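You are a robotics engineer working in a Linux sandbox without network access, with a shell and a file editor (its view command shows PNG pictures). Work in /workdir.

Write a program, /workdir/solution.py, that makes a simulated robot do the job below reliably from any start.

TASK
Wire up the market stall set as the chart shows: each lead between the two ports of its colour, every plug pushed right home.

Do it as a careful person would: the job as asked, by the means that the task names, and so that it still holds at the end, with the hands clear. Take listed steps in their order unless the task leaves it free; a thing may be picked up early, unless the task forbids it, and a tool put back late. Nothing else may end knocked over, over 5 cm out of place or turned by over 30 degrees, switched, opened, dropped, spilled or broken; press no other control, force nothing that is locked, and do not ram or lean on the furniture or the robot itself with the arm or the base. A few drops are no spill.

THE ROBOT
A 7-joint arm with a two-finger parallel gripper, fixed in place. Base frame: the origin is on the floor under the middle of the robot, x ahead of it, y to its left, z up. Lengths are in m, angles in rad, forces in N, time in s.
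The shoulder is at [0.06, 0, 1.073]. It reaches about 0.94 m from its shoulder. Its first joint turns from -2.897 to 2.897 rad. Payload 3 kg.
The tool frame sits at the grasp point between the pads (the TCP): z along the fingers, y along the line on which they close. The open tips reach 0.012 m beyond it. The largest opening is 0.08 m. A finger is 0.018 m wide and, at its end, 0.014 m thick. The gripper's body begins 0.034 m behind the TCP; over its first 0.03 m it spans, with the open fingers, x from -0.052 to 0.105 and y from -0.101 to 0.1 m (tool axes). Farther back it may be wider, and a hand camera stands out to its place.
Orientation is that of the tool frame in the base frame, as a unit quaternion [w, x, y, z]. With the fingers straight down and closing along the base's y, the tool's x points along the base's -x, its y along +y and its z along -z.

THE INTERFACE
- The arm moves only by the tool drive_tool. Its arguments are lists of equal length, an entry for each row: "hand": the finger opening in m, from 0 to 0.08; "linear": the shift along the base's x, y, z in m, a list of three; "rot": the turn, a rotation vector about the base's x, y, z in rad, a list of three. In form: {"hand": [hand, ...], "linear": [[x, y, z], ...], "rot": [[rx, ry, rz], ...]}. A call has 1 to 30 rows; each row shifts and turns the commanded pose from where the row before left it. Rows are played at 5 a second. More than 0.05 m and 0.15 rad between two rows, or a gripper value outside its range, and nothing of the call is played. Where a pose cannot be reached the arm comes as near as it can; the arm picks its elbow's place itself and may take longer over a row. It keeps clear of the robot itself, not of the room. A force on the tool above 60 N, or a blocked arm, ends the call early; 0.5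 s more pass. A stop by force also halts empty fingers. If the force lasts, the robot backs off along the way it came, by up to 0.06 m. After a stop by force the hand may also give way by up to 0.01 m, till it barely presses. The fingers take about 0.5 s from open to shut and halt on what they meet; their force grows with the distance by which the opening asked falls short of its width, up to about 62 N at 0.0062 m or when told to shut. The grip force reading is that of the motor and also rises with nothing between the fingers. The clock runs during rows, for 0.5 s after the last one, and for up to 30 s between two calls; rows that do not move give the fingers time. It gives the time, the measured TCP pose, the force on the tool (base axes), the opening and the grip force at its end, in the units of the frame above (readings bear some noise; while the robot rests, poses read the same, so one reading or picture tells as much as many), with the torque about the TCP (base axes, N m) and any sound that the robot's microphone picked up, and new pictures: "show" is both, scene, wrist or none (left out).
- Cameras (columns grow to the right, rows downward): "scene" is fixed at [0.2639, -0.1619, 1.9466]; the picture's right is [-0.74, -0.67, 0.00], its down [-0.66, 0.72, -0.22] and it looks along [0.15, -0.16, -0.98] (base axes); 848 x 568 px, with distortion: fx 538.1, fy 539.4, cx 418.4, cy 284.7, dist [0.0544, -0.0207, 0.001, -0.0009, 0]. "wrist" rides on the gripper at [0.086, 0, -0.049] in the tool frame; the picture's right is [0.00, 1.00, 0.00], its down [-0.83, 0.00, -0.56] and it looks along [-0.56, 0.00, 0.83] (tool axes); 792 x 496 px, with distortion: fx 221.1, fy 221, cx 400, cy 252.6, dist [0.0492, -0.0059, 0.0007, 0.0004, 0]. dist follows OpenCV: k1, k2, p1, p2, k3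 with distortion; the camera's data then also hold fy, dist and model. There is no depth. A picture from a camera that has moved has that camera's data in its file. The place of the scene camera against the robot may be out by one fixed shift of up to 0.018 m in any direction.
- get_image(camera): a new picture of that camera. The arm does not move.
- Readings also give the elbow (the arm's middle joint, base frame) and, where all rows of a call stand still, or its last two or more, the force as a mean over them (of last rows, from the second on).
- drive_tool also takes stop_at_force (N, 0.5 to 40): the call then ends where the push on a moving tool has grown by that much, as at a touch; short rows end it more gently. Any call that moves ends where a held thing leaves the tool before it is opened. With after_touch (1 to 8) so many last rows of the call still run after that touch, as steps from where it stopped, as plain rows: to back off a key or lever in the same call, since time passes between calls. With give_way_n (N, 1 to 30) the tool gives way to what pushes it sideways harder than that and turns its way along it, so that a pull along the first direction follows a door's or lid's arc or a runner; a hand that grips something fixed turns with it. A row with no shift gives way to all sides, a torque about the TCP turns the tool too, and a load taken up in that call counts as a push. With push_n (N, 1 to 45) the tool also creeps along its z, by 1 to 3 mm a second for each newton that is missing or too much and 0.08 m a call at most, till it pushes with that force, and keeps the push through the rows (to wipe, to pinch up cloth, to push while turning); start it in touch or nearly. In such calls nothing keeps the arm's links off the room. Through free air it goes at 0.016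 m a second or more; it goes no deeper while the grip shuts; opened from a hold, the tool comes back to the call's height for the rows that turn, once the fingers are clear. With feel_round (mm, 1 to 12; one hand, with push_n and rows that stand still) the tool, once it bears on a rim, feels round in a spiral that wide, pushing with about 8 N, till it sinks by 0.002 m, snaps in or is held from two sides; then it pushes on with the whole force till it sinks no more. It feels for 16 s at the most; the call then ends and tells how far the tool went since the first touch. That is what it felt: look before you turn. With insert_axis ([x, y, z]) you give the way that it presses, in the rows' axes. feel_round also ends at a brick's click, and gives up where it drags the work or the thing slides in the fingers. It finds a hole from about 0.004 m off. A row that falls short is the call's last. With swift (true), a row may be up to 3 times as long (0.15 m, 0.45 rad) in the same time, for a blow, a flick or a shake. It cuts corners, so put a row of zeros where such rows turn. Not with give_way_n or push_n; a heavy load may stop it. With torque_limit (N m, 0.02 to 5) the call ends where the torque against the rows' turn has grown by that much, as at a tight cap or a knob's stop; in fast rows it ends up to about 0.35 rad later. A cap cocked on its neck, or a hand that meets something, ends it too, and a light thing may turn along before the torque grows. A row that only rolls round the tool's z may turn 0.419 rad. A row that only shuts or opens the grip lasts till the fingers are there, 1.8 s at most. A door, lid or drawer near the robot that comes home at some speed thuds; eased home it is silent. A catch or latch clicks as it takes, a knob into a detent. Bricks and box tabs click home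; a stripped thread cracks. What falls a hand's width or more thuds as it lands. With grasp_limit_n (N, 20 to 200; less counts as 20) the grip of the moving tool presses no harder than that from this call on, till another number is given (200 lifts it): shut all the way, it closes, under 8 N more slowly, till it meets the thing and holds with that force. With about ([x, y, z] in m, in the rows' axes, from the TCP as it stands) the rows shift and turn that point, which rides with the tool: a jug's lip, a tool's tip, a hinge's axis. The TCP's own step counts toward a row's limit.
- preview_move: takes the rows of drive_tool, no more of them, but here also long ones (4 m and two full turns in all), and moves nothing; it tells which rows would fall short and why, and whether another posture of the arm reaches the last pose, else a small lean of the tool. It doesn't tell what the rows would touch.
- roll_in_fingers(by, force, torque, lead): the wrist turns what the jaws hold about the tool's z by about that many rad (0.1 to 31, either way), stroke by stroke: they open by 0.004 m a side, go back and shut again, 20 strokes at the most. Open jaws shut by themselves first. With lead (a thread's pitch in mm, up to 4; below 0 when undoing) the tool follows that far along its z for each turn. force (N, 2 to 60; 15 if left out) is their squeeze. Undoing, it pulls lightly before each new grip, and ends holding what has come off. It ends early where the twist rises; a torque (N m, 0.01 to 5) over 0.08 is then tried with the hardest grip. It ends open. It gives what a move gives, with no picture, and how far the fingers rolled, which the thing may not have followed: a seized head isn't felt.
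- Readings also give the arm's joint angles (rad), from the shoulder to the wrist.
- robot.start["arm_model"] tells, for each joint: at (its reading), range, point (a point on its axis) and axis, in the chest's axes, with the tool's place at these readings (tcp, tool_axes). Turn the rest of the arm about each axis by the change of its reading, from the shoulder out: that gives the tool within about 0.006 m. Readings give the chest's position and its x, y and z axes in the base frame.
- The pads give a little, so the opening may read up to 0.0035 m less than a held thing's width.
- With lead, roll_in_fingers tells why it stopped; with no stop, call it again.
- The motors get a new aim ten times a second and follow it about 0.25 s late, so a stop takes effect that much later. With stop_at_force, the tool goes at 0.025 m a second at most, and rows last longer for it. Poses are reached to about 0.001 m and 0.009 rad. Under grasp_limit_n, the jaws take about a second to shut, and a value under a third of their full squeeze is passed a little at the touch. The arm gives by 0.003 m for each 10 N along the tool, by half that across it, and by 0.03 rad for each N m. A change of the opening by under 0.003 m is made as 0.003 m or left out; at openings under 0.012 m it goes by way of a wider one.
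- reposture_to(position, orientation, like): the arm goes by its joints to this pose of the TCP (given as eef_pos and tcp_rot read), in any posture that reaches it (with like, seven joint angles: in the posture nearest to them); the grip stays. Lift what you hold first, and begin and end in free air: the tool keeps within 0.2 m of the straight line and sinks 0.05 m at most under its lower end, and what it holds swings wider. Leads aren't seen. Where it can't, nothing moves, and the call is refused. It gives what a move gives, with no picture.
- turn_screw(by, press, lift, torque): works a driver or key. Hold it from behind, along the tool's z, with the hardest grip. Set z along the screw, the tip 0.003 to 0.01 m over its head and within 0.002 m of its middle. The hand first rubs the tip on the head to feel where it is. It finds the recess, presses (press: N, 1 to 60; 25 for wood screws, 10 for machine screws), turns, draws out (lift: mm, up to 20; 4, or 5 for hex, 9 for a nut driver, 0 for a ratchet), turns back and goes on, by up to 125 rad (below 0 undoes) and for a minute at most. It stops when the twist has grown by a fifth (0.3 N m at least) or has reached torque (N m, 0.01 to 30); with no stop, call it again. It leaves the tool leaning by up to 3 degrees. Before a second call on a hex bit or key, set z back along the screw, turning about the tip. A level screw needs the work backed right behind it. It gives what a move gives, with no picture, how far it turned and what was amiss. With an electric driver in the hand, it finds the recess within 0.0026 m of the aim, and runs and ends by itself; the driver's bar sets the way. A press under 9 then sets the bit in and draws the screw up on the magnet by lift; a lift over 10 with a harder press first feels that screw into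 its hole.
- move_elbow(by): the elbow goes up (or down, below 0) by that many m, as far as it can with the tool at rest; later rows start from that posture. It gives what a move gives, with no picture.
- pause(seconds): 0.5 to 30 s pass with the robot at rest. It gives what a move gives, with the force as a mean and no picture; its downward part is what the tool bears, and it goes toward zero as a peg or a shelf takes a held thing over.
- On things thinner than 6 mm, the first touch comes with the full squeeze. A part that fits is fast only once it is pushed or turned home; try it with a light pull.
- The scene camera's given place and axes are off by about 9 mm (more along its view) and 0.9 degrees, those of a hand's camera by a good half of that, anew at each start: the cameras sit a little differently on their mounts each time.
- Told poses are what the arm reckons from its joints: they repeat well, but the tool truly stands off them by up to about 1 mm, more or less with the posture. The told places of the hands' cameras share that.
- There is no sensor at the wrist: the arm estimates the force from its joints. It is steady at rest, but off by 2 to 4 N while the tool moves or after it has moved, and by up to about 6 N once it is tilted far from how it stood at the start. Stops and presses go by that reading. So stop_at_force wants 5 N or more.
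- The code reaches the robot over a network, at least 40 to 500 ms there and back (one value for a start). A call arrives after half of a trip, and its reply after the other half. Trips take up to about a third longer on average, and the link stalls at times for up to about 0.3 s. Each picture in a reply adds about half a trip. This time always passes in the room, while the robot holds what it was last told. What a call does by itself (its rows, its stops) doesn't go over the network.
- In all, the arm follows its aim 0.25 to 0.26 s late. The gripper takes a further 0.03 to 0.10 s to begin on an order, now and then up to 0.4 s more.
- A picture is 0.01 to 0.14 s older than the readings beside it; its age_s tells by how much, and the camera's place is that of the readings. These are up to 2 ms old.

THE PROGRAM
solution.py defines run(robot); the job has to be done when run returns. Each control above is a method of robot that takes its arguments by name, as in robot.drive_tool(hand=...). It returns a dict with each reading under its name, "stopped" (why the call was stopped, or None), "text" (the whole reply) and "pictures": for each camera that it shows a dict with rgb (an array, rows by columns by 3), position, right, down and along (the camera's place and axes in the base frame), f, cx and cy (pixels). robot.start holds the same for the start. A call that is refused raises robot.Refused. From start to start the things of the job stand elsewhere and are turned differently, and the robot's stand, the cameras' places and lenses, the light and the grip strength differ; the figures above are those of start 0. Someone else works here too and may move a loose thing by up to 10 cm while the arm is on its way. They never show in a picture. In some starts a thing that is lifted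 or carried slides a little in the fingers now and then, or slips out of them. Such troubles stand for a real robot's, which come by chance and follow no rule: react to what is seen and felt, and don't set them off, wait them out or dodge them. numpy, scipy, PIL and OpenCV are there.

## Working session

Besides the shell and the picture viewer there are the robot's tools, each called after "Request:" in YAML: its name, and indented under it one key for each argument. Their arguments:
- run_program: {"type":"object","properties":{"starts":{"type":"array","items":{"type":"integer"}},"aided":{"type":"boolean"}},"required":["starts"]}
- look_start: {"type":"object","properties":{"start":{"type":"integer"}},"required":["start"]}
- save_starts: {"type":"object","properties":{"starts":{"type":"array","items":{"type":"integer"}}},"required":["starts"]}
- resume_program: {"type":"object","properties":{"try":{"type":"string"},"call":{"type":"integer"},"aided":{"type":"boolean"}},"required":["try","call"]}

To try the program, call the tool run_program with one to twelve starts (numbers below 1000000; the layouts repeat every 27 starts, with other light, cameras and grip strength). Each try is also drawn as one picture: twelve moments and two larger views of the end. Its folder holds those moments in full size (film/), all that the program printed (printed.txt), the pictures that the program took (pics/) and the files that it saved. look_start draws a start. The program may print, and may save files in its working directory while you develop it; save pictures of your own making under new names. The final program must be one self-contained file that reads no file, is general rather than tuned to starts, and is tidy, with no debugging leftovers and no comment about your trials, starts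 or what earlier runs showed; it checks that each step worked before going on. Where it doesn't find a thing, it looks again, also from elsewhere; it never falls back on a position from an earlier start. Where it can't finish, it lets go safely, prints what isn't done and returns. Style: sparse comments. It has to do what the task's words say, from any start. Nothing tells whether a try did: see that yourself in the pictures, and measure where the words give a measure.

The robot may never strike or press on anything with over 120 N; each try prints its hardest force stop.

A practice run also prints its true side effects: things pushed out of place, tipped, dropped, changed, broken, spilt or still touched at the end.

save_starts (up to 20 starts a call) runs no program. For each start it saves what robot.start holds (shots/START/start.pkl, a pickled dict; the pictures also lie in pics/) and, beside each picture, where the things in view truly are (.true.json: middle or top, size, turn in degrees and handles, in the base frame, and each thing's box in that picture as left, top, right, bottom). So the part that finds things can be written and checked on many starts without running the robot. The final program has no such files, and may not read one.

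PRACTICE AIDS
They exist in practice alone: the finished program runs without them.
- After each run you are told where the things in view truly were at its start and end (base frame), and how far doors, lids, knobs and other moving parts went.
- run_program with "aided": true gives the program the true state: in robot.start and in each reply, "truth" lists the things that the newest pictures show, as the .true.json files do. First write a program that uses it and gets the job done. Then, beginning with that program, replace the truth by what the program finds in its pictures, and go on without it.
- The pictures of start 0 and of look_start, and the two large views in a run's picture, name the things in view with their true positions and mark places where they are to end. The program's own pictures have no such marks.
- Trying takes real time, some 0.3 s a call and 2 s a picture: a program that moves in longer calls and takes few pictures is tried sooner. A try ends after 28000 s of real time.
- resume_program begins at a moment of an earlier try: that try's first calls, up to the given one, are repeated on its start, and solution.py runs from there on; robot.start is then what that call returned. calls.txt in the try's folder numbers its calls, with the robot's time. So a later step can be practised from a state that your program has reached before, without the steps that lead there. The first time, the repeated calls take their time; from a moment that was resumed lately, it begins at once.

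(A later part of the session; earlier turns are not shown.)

Request:
run_program:
  starts: [11]

```text
start 11: the program ran to its end; ended at 51 s after 20 calls; force stops 0; side effects: none; picture: runs/008_start11/film.png
truly, at the start (base frame, m): orange lead middle [0.665, -0.062, 0.739]; orange plug middle [0.73, -0.171, 0.744], turned -169.0 degrees; orange plug middle [0.645, -0.187, 0.744], turned -169.0 degrees; blue lead middle [0.61, -0.193, 0.739]; blue plug middle [0.706, -0.274, 0.741], turned -151.0 degrees; blue plug middle [0.631, -0.317, 0.741], turned -150.0 degrees; green lead middle [0.335, -0.399, 0.739]; green plug middle [0.463, -0.411, 0.741], turned -116.0 degrees; green plug middle [0.419, -0.489, 0.741], turned -113.0 degrees; yellow lead middle [0.264, -0.458, 0.74]; yellow plug middle [0.348, -0.562, 0.744], turned -155.0 degrees; yellow plug middle [0.268, -0.576, 0.744], turned -157.0 degrees; red lead middle [0.165, -0.505, 0.74]; red plug middle [0.226, -0.61, 0.742], turned -172.0 degrees; red plug middle [0.142, -0.634, 0.742], turned -172.0 degrees; stall till middle [0.617, -0.532, 0.865], turned -144.0 degrees
truly, at the end (base frame, m): orange lead middle [0.665, -0.062, 0.739]; orange plug middle [0.73, -0.171, 0.744], turned -169.0 degrees; blue lead middle [0.61, -0.193, 0.739]; blue plug middle [0.706, -0.274, 0.741], turned -151.0 degrees; blue plug middle [0.631, -0.317, 0.741], turned -150.0 degrees; green lead middle [0.335, -0.399, 0.739]; green plug middle [0.463, -0.411, 0.741], turned -116.0 degrees; green plug middle [0.419, -0.489, 0.741], turned -113.0 degrees; yellow lead middle [0.264, -0.458, 0.74]; yellow plug middle [0.348, -0.562, 0.744], turned -155.0 degrees; yellow plug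 middle [0.268, -0.576, 0.744], turned -157.0 degrees; red lead middle [0.165, -0.505, 0.74]; red plug middle [0.226, -0.61, 0.742], turned -172.0 degrees; red plug middle [0.142, -0.634, 0.742], turned -172.0 degrees; battery pack middle [0.225, -0.839, 0.82], turned -144.0 degrees
oobbgygyrr 15 [ 11. 137.   0.] 6 [  11. -111.    0.] 0
```

Request:
run_program:
  starts: [1,2,3,4,5,6,7,8,9,10,12,13]
  aided: true

```text
start 1: the program ran to its end; ended at 51 s after 19 calls; force stops 0; side effects: none; picture: runs/009_start1/film.png
truly, at the start (base frame, m): orange lead middle [0.633, 0.212, 0.745]; orange plug middle [0.722, 0.142, 0.75], turned -133.0 degrees; orange plug middle [0.664, 0.079, 0.75], turned -133.0 degrees; blue lead middle [0.48, 0.114, 0.745]; blue plug middle [0.602, 0.143, 0.747], turned -96.0 degrees; blue plug middle [0.593, 0.058, 0.747], turned -96.0 degrees; green lead middle [0.531, 0.025, 0.749]; green plug middle [0.655, 0.003, 0.747], turned -122.0 degrees; green plug middle [0.61, -0.07, 0.747], turned -122.0 degrees; yellow lead middle [0.361, -0.14, 0.745]; yellow plug middle [0.5, -0.123, 0.75], turned -103.0 degrees; yellow plug middle [0.454, -0.211, 0.75], turned -97.0 degrees; red lead middle [0.295, -0.229, 0.746]; red plug middle [0.411, -0.178, 0.748], turned -84.0 degrees; red plug middle [0.415, -0.262, 0.748], turned -87.0 degrees
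truly, at the end (base frame, m): orange lead middle [0.633, 0.212, 0.745]; orange plug middle [0.722, 0.142, 0.75], turned -133.0 degrees; orange plug middle [0.664, 0.079, 0.75], turned -133.0 degrees; blue lead middle [0.48, 0.114, 0.745]; blue plug middle [0.602, 0.143, 0.747], turned -96.0 degrees; blue plug middle [0.593, 0.058, 0.747], turned -96.0 degrees; green lead middle [0.531, 0.025, 0.749]; green plug middle [0.655, 0.003, 0.747], turned -122.0 degrees; green plug middle [0.61, -0.07, 0.747], turned -122.0 degrees; yellow lead middle [0.361, -0.14, 0.745]; yellow plug middle [0.5, -0.123, 0.75], turned -103.0 degrees; yellow plug middle [0.454, -0.211, 0.75], turned -97.0 degrees; red lead middle [0.295, -0.229, 0.746]; red plug middle [0.411, -0.178, 0.748], turned -84.0 degrees; red plug middle [0.415, -0.262, 0.748], turned -87.0 degrees; stall cash drawer middle [0.994, 0.194, 0.79], turned -116.0 degrees
oobbgygyrr 14 [ -8. 127.  -0.] 6 [  -3. -100.    0.] -12

start 2: the program ran to its end; ended at 53 s after 21 calls; force stops 0; side effects: none; picture: runs/009_start2/film.png
truly, at the start (base frame, m): orange lead middle [0.576, 0.464, 0.749]; orange plug middle [0.703, 0.462, 0.754], turned -111.0 degrees; orange plug middle [0.673, 0.381, 0.754], turned -111.0 degrees; blue lead middle [0.534, 0.227, 0.749]; blue plug middle [0.634, 0.304, 0.751], turned -72.0 degrees; blue plug middle [0.66, 0.222, 0.751], turned -72.0 degrees; green lead middle [0.557, 0.046, 0.749]; green plug middle [0.669, 0.105, 0.751], turned -82.0 degrees; green plug middle [0.68, 0.02, 0.751], turned -82.0 degrees; yellow lead middle [0.572, -0.078, 0.749]; yellow plug middle [0.695, -0.046, 0.754], turned -95.0 degrees; yellow plug middle [0.687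, -0.132, 0.754], turned -95.0 degrees; red lead middle [0.507, -0.255, 0.749]; red plug middle [0.605, -0.175, 0.752], turned -71.0 degrees; red plug middle [0.633, -0.257, 0.752], turned -71.0 degrees
truly, at the end (base frame, m): orange lead middle [0.576, 0.464, 0.749]; orange plug middle [0.703, 0.462, 0.754], turned -111.0 degrees; orange plug middle [0.673, 0.381, 0.754], turned -111.0 degrees; blue lead middle [0.534, 0.227, 0.749]; blue plug middle [0.634, 0.304, 0.751], turned -72.0 degrees; blue plug middle [0.66, 0.222, 0.751], turned -72.0 degrees; green lead middle [0.557, 0.046, 0.749]; green plug middle [0.669, 0.105, 0.751], turned -82.0 degrees; green plug middle [0.68, 0.02, 0.751], turned -82.0 degrees; yellow lead middle [0.572, -0.078, 0.749]; yellow plug middle [0.695, -0.046, 0.754], turned -95.0 degrees; yellow plug middle [0.687, -0.132, 0.754], turned -95.0 degrees; red lead middle [0.507, -0.255, 0.749]; red plug middle [0.605, -0.175, 0.752], turned -71.0 degrees; red plug middle [0.633, -0.257, 0.752], turned -71.0 degrees; stall cash drawer middle [0.905, 0.507, 0.794], turned -92.0 degrees
oobbgygyrr 16 [-39. 138.  -1.] 4 [ 56. -68.   0.] -15

start 3: the program ran to its end; ended at 46 s after 19 calls; force stops 0; side effects: none; picture: runs/009_start3/film.png
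truly, at the start (base frame, m): orange lead middle [0.38, 0.268, 0.733]; orange plug middle [0.492, 0.33, 0.739], turned -81.0 degrees; orange plug middle [0.505, 0.245, 0.739], turned -81.0 degrees; blue lead middle [0.465, 0.239, 0.734]; blue plug middle [0.577, 0.296, 0.736], turned -83.0 degrees; blue plug middle [0.587, 0.21, 0.736], turned -83.0 degrees; green lead middle [0.417, -0.021, 0.736]; green plug middle [0.502, 0.069, 0.736], turned -64.0 degrees; green plug middle [0.544, -0.007, 0.737], turned -67.0 degrees; yellow lead middle [0.413, -0.045, 0.734]; yellow plug middle [0.542, -0.077, 0.739], turned -125.0 degrees; yellow plug middle [0.483, -0.142, 0.739], turned -117.0 degrees; red lead middle [0.402, -0.179, 0.734]; red plug middle [0.525, -0.205, 0.737], turned -122.0 degrees; red plug middle [0.479, -0.278, 0.737], turned -122.0 degrees
truly, at the end (base frame, m): orange lead middle [0.38, 0.268, 0.733]; orange plug middle [0.492, 0.33, 0.739], turned -81.0 degrees; orange plug middle [0.505, 0.245, 0.739], turned -81.0 degrees; blue lead middle [0.465, 0.239, 0.734]; blue plug middle [0.577, 0.296, 0.736], turned -83.0 degrees; blue plug middle [0.587, 0.21, 0.736], turned -83.0 degrees; green lead middle [0.417, -0.021, 0.736]; green plug middle [0.502, 0.069, 0.736], turned -64.0 degrees; green plug middle [0.544, -0.007, 0.737], turned -67.0 degrees; yellow lead middle [0.413, -0.045, 0.734]; yellow plug middle [0.542, -0.077, 0.739], turned -125.0 degrees; yellow plug middle [0.483, -0.142, 0.739], turned -117.0 degrees; red lead middle [0.402, -0.179, 0.734]; red plug middle [0.525, -0.205, 0.737], turned -122.0 degrees; red plug middle [0.479, -0.278, 0.737], turned -122.0 degrees; stall cash drawer middle [0.888, 0.425, 0.779],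 turned -101.0 degrees
oobbgygyrr 14 [ -4. 135.   0.] 4 [-15. -93.   0.] -4

start 4: the program ran to its end; ended at 50 s after 20 calls; force stops 0; side effects: none; picture: runs/009_start4/film.png
truly, at the start (base frame, m): orange lead middle [0.536, 0.57, 0.746]; orange plug middle [0.651, 0.515, 0.751], turned -135.0 degrees; orange plug middle [0.589, 0.455, 0.751], turned -136.0 degrees; blue lead middle [0.551, 0.403, 0.75]; blue plug middle [0.664, 0.442, 0.749], turned -87.0 degrees; blue plug middle [0.669, 0.356, 0.749], turned -87.0 degrees; green lead middle [0.453, 0.237, 0.746]; green plug middle [0.579, 0.232, 0.749], turned -112.0 degrees; green plug middle [0.547, 0.152, 0.749], turned -112.0 degrees; yellow lead middle [0.479, 0.001, 0.746]; yellow plug middle [0.6, 0.038, 0.751], turned -93.0 degrees; yellow plug middle [0.596, -0.048, 0.751], turned -93.0 degrees; red lead middle [0.381, -0.04, 0.747]; red plug middle [0.496, -0.092, 0.75], turned -135.0 degrees; red plug middle [0.435, -0.154, 0.75], turned -135.0 degrees
truly, at the end (base frame, m): orange lead middle [0.536, 0.57, 0.746]; orange plug middle [0.651, 0.515, 0.751], turned -135.0 degrees; orange plug middle [0.589, 0.455, 0.751], turned -136.0 degrees; blue lead middle [0.551, 0.403, 0.75]; blue plug middle [0.664, 0.442, 0.749], turned -87.0 degrees; blue plug middle [0.669, 0.356, 0.749], turned -87.0 degrees; green lead middle [0.453, 0.237, 0.746]; green plug middle [0.579, 0.232, 0.749], turned -112.0 degrees; green plug middle [0.547, 0.152, 0.749], turned -112.0 degrees; yellow lead middle [0.479, 0.001, 0.746]; yellow plug middle [0.6, 0.038, 0.751], turned -93.0 degrees; yellow plug middle [0.596, -0.048, 0.751], turned -93.0 degrees; red lead middle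 [0.381, -0.04, 0.747]; red plug middle [0.496, -0.092, 0.75], turned -135.0 degrees; red plug middle [0.435, -0.154, 0.75], turned -135.0 degrees; battery pack middle [0.749, -0.321, 0.827], turned -86.0 degrees
oobbgygyrr 15 [ 28. 139.   0.] 9 [ -1. -98.   1.] 11

start 5: the program ran to its end; ended at 55 s after 20 calls; force stops 0; side effects: none; picture: runs/009_start5/film.png
truly, at the start (base frame, m): orange lead middle [0.481, 0.335, 0.736]; orange plug middle [0.608, 0.338, 0.741], turned -109.0 degrees; orange plug middle [0.58, 0.256, 0.741], turned -109.0 degrees; blue lead middle [0.485, 0.127, 0.736]; blue plug middle [0.601, 0.175, 0.738], turned -87.0 degrees; blue plug middle [0.605, 0.089, 0.738], turned -87.0 degrees; green lead middle [0.555, 0.121, 0.74]; green plug middle [0.668, 0.17, 0.739], turned -87.0 degrees; green plug middle [0.672, 0.084, 0.738], turned -87.0 degrees; yellow lead middle [0.457, 0.007, 0.737]; yellow plug middle [0.585, -0.031, 0.741], turned -126.0 degrees; yellow plug middle [0.516, -0.105, 0.742], turned -130.0 degrees; red lead middle [0.492, -0.116, 0.736]; red plug middle [0.611, -0.079, 0.739], turned -98.0 degrees; red plug middle [0.608, -0.166, 0.739], turned -92.0 degrees
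truly, at the end (base frame, m): orange lead middle [0.481, 0.335, 0.736]; orange plug middle [0.608, 0.338, 0.741], turned -109.0 degrees; orange plug middle [0.58, 0.256, 0.741], turned -109.0 degrees; blue lead middle [0.485, 0.127, 0.736]; blue plug middle [0.601, 0.175, 0.738], turned -87.0 degrees; blue plug middle [0.605, 0.089, 0.738], turned -87.0 degrees; green lead middle [0.555, 0.121, 0.74]; green plug middle [0.668, 0.17, 0.739], turned -87.0 degrees; green plug middle [0.672, 0.084, 0.738], turned -87.0 degrees; yellow lead middle [0.457, 0.007, 0.737]; yellow plug middle [0.585, -0.031, 0.741], turned -126.0 degrees; yellow plug middle [0.516, -0.105, 0.742], turned -130.0 degrees; red lead middle [0.492, -0.116, 0.736]; red plug middle [0.611, -0.079, 0.739], turned -98.0 degrees; red plug middle [0.608, -0.166, 0.739], turned -92.0 degrees; battery pack middle [0.805, -0.411, 0.817], turned -117.0 degrees
oobbgygyrr 15 [  1. 135.   0.] 0 [ 54. -72.  -0.] -19

start 6: the program ran to its end; ended at 61 s after 20 calls; force stops 0; side effects: none; picture: runs/009_start6/film.png
truly, at the start (base frame, m): orange lead middle [0.562, 0.506, 0.742]; orange plug middle [0.688, 0.495, 0.747], turned -115.0 degrees; orange plug middle [0.652, 0.417, 0.747], turned -115.0 degrees; blue lead middle [0.462, 0.345, 0.742]; blue plug middle [0.585, 0.321, 0.744], turned -121.0 degrees; blue plug middle [0.541, 0.247, 0.744], turned -121.0 degrees; green lead middle [0.446, 0.197, 0.742]; green plug middle [0.571, 0.18, 0.744], turned -118.0 degrees; green plug middle [0.53, 0.104, 0.744], turned -118.0 degrees; yellow lead middle [0.481, -0.031, 0.742]; yellow plug middle [0.603, 0.005, 0.747], turned -94.0 degrees; yellow plug middle [0.598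, -0.081, 0.747], turned -94.0 degrees; red lead middle [0.33, -0.198, 0.741]; red plug middle [0.428, -0.12, 0.745], turned -72.0 degrees; red plug middle [0.456, -0.202, 0.745], turned -72.0 degrees; stall till middle [0.783, 0.114, 0.868], turned -99.0 degrees
truly, at the end (base frame, m): orange lead middle [0.562, 0.506, 0.742]; orange plug middle [0.688, 0.495, 0.747], turned -115.0 degrees; orange plug middle [0.652, 0.417, 0.747], turned -115.0 degrees; blue lead middle [0.462, 0.345, 0.742]; blue plug middle [0.585, 0.321, 0.744], turned -121.0 degrees; blue plug middle [0.541, 0.247, 0.744], turned -121.0 degrees; green lead middle [0.446, 0.197, 0.742]; green plug middle [0.571, 0.18, 0.744], turned -118.0 degrees; green plug middle [0.53, 0.104, 0.744], turned -118.0 degrees; yellow lead middle [0.481, -0.031, 0.742]; yellow plug middle [0.603, 0.005, 0.747], turned -94.0 degrees; yellow plug middle [0.598, -0.081, 0.747], turned -94.0 degrees; red lead middle [0.33, -0.198, 0.741]; red plug middle [0.428, -0.12, 0.745], turned -72.0 degrees; red plug middle [0.456, -0.202, 0.745], turned -72.0 degrees; battery pack middle [0.732, -0.392, 0.823], turned -105.0 degrees
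oobbgygyrr 15 [ 27. 129.   0.] 0 [  21. -112.    0.] -6

start 7: the program ran to its end; ended at 56 s after 22 calls; force stops 0; side effects: none; picture: runs/009_start7/film.png
truly, at the start (base frame, m): orange lead middle [0.673, 0.229, 0.734]; orange plug middle [0.805, 0.24, 0.738], turned -105.0 degrees; orange plug middle [0.772, 0.159, 0.738], turned -101.0 degrees; blue lead middle [0.638, 0.146, 0.735]; blue plug middle [0.756, 0.099, 0.735], turned -132.0 degrees; blue plug middle [0.697, 0.037, 0.736], turned -131.0 degrees; green lead middle [0.595, 0.077, 0.733]; green plug middle [0.678, -0.017, 0.735], turned -159.0 degrees; green plug middle [0.598, -0.048, 0.735], turned -159.0 degrees; yellow lead middle [0.421, -0.128, 0.733]; yellow plug middle [0.539, -0.173, 0.738], turned -131.0 degrees; yellow plug middle [0.484, -0.239, 0.738], turned -134.0 degrees; red lead middle [0.402, -0.15, 0.734]; red plug middle [0.512, -0.206, 0.736], turned -134.0 degrees; red plug middle [0.453, -0.268, 0.736], turned -137.0 degrees
truly, at the end (base frame, m): orange lead middle [0.673, 0.229, 0.734]; orange plug middle [0.805, 0.24, 0.738], turned -105.0 degrees; orange plug middle [0.772, 0.159, 0.738], turned -101.0 degrees; blue lead middle [0.638, 0.146, 0.735]; blue plug middle [0.756, 0.099, 0.735], turned -132.0 degrees; blue plug middle [0.697, 0.037, 0.736], turned -131.0 degrees; green lead middle [0.595, 0.077, 0.733]; green plug middle [0.678, -0.017, 0.735], turned -159.0 degrees; green plug middle [0.598, -0.048, 0.735], turned -159.0 degrees; yellow lead middle [0.421, -0.128, 0.733]; yellow plug middle [0.539, -0.173, 0.738], turned -131.0 degrees; yellow plug middle [0.484, -0.239, 0.738], turned -134.0 degrees; red lead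 middle [0.402, -0.15, 0.734]; red plug middle [0.512, -0.206, 0.736], turned -134.0 degrees; red plug middle [0.453, -0.268, 0.736], turned -137.0 degrees; stall cash drawer middle [1.058, 0.14, 0.778], turned -121.0 degrees
orobbgygyr 17 [ 25.  46. -26.] 3 [ -0. -60.  -0.] 0

start 8: the program ran to its end; ended at 61 s after 25 calls; force stops 0; side effects: none; picture: runs/009_start8/film.png
truly, at the start (base frame, m): orange lead middle [0.405, 0.346, 0.738]; orange plug middle [0.514, 0.412, 0.744], turned -79.0 degrees; orange plug middle [0.532, 0.328, 0.744], turned -79.0 degrees; blue lead middle [0.507, 0.326, 0.742]; blue plug middle [0.636, 0.36, 0.741], turned -112.0 degrees; blue plug middle [0.603, 0.28, 0.741], turned -112.0 degrees; green lead middle [0.445, 0.108, 0.739]; green plug middle [0.555, 0.169, 0.741], turned -81.0 degrees; green plug middle [0.569, 0.084, 0.741], turned -81.0 degrees; yellow lead middle [0.413, -0.041, 0.739]; yellow plug middle [0.523, 0.032, 0.744], turned -71.0 degrees; yellow plug middle [0.534, -0.052, 0.744], turned -74.0 degrees; red lead middle [0.458, -0.167, 0.739]; red plug middle [0.585, -0.181, 0.742], turned -119.0 degrees; red plug middle [0.543, -0.258, 0.742], turned -117.0 degrees
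truly, at the end (base frame, m): orange lead middle [0.405, 0.346, 0.738]; orange plug middle [0.514, 0.412, 0.744], turned -79.0 degrees; orange plug middle [0.532, 0.328, 0.744], turned -79.0 degrees; blue lead middle [0.507, 0.326, 0.742]; blue plug middle [0.636, 0.36, 0.741], turned -112.0 degrees; blue plug middle [0.603, 0.28, 0.741], turned -112.0 degrees; green lead middle [0.445, 0.108, 0.739]; green plug middle [0.555, 0.169, 0.741], turned -81.0 degrees; green plug middle [0.569, 0.084, 0.741], turned -81.0 degrees; yellow lead middle [0.413, -0.041, 0.739]; yellow plug middle [0.523, 0.032, 0.744], turned -71.0 degrees; yellow plug middle [0.534, -0.052, 0.744], turned -74.0 degrees; red lead middle [0.458, -0.167, 0.739]; red plug middle [0.585, -0.181, 0.742], turned -119.0 degrees; red plug middle [0.543, -0.258, 0.742], turned -117.0 degrees; battery pack middle [0.822, -0.325, 0.82], turned -118.0 degrees
oobbgygyrr 20 [  5. 139.   0.] -5 [ 83. -44.  -1.] -22

start 9: the program ran to its end; ended at 54 s after 20 calls; force stops 0; side effects: none; picture: runs/009_start9/film.png
truly, at the start (base frame, m): orange lead middle [0.461, 0.445, 0.75]; orange plug middle [0.568, 0.514, 0.754], turned -77.0 degrees; orange plug middle [0.588, 0.43, 0.754], turned -77.0 degrees; blue lead middle [0.429, 0.294, 0.749]; blue plug middle [0.551, 0.327, 0.752], turned -95.0 degrees; blue plug middle [0.544, 0.242, 0.752], turned -95.0 degrees; green lead middle [0.437, 0.088, 0.75]; green plug middle [0.519, 0.184, 0.752], turned -60.0 degrees; green plug middle [0.561, 0.109, 0.752], turned -62.0 degrees; yellow lead middle [0.45, 0.026, 0.751]; yellow plug middle [0.577, 0.043, 0.754], turned -102.0 degrees; yellow plug middle [0.557, -0.041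, 0.754], turned -103.0 degrees; red lead middle [0.416, -0.161, 0.75]; red plug middle [0.542, -0.169, 0.753], turned -113.0 degrees; red plug middle [0.508, -0.248, 0.753], turned -113.0 degrees; stall till middle [0.77, 0.161, 0.876], turned -96.0 degrees
truly, at the end (base frame, m): orange lead middle [0.461, 0.445, 0.75]; orange plug middle [0.568, 0.514, 0.754], turned -77.0 degrees; orange plug middle [0.588, 0.43, 0.754], turned -77.0 degrees; blue lead middle [0.429, 0.294, 0.749]; blue plug middle [0.551, 0.327, 0.752], turned -95.0 degrees; blue plug middle [0.544, 0.242, 0.752], turned -95.0 degrees; green lead middle [0.437, 0.088, 0.75]; green plug middle [0.519, 0.184, 0.752], turned -60.0 degrees; green plug middle [0.561, 0.109, 0.752], turned -62.0 degrees; yellow lead middle [0.45, 0.026, 0.751]; yellow plug middle [0.577, 0.043, 0.754], turned -102.0 degrees; yellow plug middle [0.557, -0.041, 0.754], turned -103.0 degrees; red lead middle [0.416, -0.161, 0.75]; red plug middle [0.542, -0.169, 0.753], turned -113.0 degrees; red plug middle [0.508, -0.248, 0.753], turned -113.0 degrees; battery pack middle [0.77, -0.29, 0.831], turned -75.0 degrees
oobbgygyrr 15 [-22. 140.  -0.] 2 [   3. -102.    0.] 15

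start 10: the program ran to its end; ended at 55 s after 22 calls; force stops 0; side effects: none; picture: runs/009_start10/film.png
truly, at the start (base frame, m): orange lead middle [0.515, 0.455, 0.74]; orange plug middle [0.641, 0.467, 0.745], turned -105.0 degrees; orange plug middle [0.62, 0.383, 0.745], turned -105.0 degrees; blue lead middle [0.511, 0.202, 0.74]; blue plug middle [0.613, 0.276, 0.742], turned -74.0 degrees; blue plug middle [0.637, 0.193, 0.742], turned -74.0 degrees; green lead middle [0.478, 0.063, 0.74]; green plug middle [0.588, 0.124, 0.742], turned -81.0 degrees; green plug middle [0.601, 0.039, 0.742], turned -81.0 degrees; yellow lead middle [0.467, -0.161, 0.74]; yellow plug middle [0.585, -0.135, 0.745], turned -99.0 degrees; yellow plug middle [0.572, -0.22, 0.745], turned -99.0 degrees; red lead middle [0.301, -0.07, 0.737]; red plug middle [0.426, -0.085, 0.743], turned -116.0 degrees; red plug middle [0.386, -0.162, 0.743], turned -117.0 degrees
truly, at the end (base frame, m): orange lead middle [0.515, 0.455, 0.74]; orange plug middle [0.641, 0.467, 0.745], turned -105.0 degrees; orange plug middle [0.62, 0.383, 0.745], turned -105.0 degrees; blue lead middle [0.511, 0.202, 0.74]; blue plug middle [0.613, 0.276, 0.742], turned -74.0 degrees; blue plug middle [0.637, 0.193, 0.742], turned -74.0 degrees; green lead middle [0.478, 0.063, 0.74]; green plug middle [0.588, 0.124, 0.742], turned -81.0 degrees; green plug middle [0.601, 0.039, 0.742], turned -81.0 degrees; yellow lead middle [0.467, -0.161, 0.74]; yellow plug middle [0.585, -0.135, 0.745], turned -99.0 degrees; yellow plug middle [0.572, -0.22, 0.745], turned -99.0 degrees; red lead middle [0.301, -0.07, 0.737]; red plug middle [0.426, -0.085, 0.743], turned -116.0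 degrees; red plug middle [0.386, -0.162, 0.743], turned -117.0 degrees; stall cash drawer middle [0.875, 0.484, 0.785], turned -89.0 degrees
oobbgygyrr 17 [ 22. 131.  -0.] 10 [-58. -89.   0.] 0

start 12: the program ran to its end; ended at 52 s after 20 calls; force stops 0; side effects: none; picture: runs/009_start12/film.png
truly, at the start (base frame, m): orange lead middle [0.286, 0.646, 0.752]; orange plug middle [0.405, 0.692, 0.756], turned -89.0 degrees; orange plug middle [0.407, 0.606, 0.756], turned -89.0 degrees; blue lead middle [0.345, 0.531, 0.751]; blue plug middle [0.471, 0.536, 0.754], turned -108.0 degrees; blue plug middle [0.445, 0.454, 0.754], turned -108.0 degrees; green lead middle [0.39, 0.37, 0.751]; green plug middle [0.516, 0.371, 0.754], turned -110.0 degrees; green plug middle [0.487, 0.29, 0.754], turned -110.0 degrees; yellow lead middle [0.394, 0.098, 0.752]; yellow plug middle [0.476, 0.196, 0.756], turned -59.0 degrees; yellow plug middle [0.519, 0.122, 0.756], turned -59.0 degrees; red lead middle [0.42, -0.068, 0.752]; red plug middle [0.532, -0.01, 0.755], turned -82.0 degrees; red plug middle [0.543, -0.095, 0.755], turned -82.0 degrees
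truly, at the end (base frame, m): orange lead middle [0.286, 0.646, 0.752]; orange plug middle [0.405, 0.692, 0.756], turned -89.0 degrees; orange plug middle [0.407, 0.606, 0.756], turned -89.0 degrees; blue lead middle [0.345, 0.531, 0.751]; blue plug middle [0.471, 0.536, 0.754], turned -108.0 degrees; blue plug middle [0.445, 0.454, 0.754], turned -108.0 degrees; green lead middle [0.39, 0.37, 0.751]; green plug middle [0.516, 0.371, 0.754], turned -110.0 degrees; green plug middle [0.487, 0.29, 0.754], turned -110.0 degrees; yellow lead middle [0.394, 0.098, 0.752]; yellow plug middle [0.476, 0.196, 0.756], turned -59.0 degrees; yellow plug middle [0.519, 0.122, 0.756], turned -59.0 degrees; red lead middle [0.42, -0.068, 0.752]; red plug middle [0.532, -0.01, 0.755], turned -82.0 degrees; red plug middle [0.543, -0.095, 0.755], turned -82.0 degrees; battery pack middle [0.784, -0.099, 0.833], turned -68.0 degrees
oobbgygyrr 15 [-39. 128.   0.] -2 [  14. -100.   -0.] 11

start 13: the program ran to its end; ended at 50 s after 20 calls; force stops 0; side effects: none; picture: runs/009_start13/film.png
truly, at the start (base frame, m): orange lead middle [0.453, 0.53, 0.752]; orange plug middle [0.567, 0.59, 0.756], turned -81.0 degrees; orange plug middle [0.574, 0.508, 0.756], turned -80.0 degrees; blue lead middle [0.479, 0.42, 0.752]; blue plug middle [0.601, 0.426, 0.753], turned -107.0 degrees; blue plug middle [0.582, 0.343, 0.753], turned -107.0 degrees; green lead middle [0.469, 0.229, 0.752]; green plug middle [0.595, 0.242, 0.753], turned -107.0 degrees; green plug middle [0.569, 0.159, 0.753], turned -107.0 degrees; yellow lead middle [0.342, 0.126, 0.75]; yellow plug middle [0.45, 0.193, 0.756], turned -78.0 degrees; yellow plug middle [0.468, 0.109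, 0.756], turned -78.0 degrees; red lead middle [0.446, -0.12, 0.751]; red plug middle [0.572, -0.133, 0.754], turned -116.0 degrees; red plug middle [0.534, -0.211, 0.754], turned -116.0 degrees; battery pack middle [0.715, -0.283, 0.832], turned -86.0 degrees
truly, at the end (base frame, m): orange lead middle [0.453, 0.53, 0.752]; orange plug middle [0.567, 0.59, 0.756], turned -81.0 degrees; orange plug middle [0.574, 0.508, 0.756], turned -80.0 degrees; blue lead middle [0.479, 0.42, 0.752]; blue plug middle [0.601, 0.426, 0.753], turned -107.0 degrees; blue plug middle [0.582, 0.343, 0.753], turned -107.0 degrees; green lead middle [0.469, 0.229, 0.752]; green plug middle [0.595, 0.242, 0.753], turned -107.0 degrees; green plug middle [0.569, 0.159, 0.753], turned -107.0 degrees; yellow lead middle [0.342, 0.126, 0.75]; yellow plug middle [0.45, 0.193, 0.756], turned -78.0 degrees; yellow plug middle [0.468, 0.109, 0.756], turned -78.0 degrees; red lead middle [0.446, -0.12, 0.751]; red plug middle [0.572, -0.133, 0.754], turned -116.0 degrees; red plug middle [0.534, -0.211, 0.754], turned -116.0 degrees; battery pack middle [0.715, -0.283, 0.832], turned -86.0 degrees
oobbgygyrr 15 [ -5. 143.   0.] 3 [ -18. -113.    1.] 9
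```

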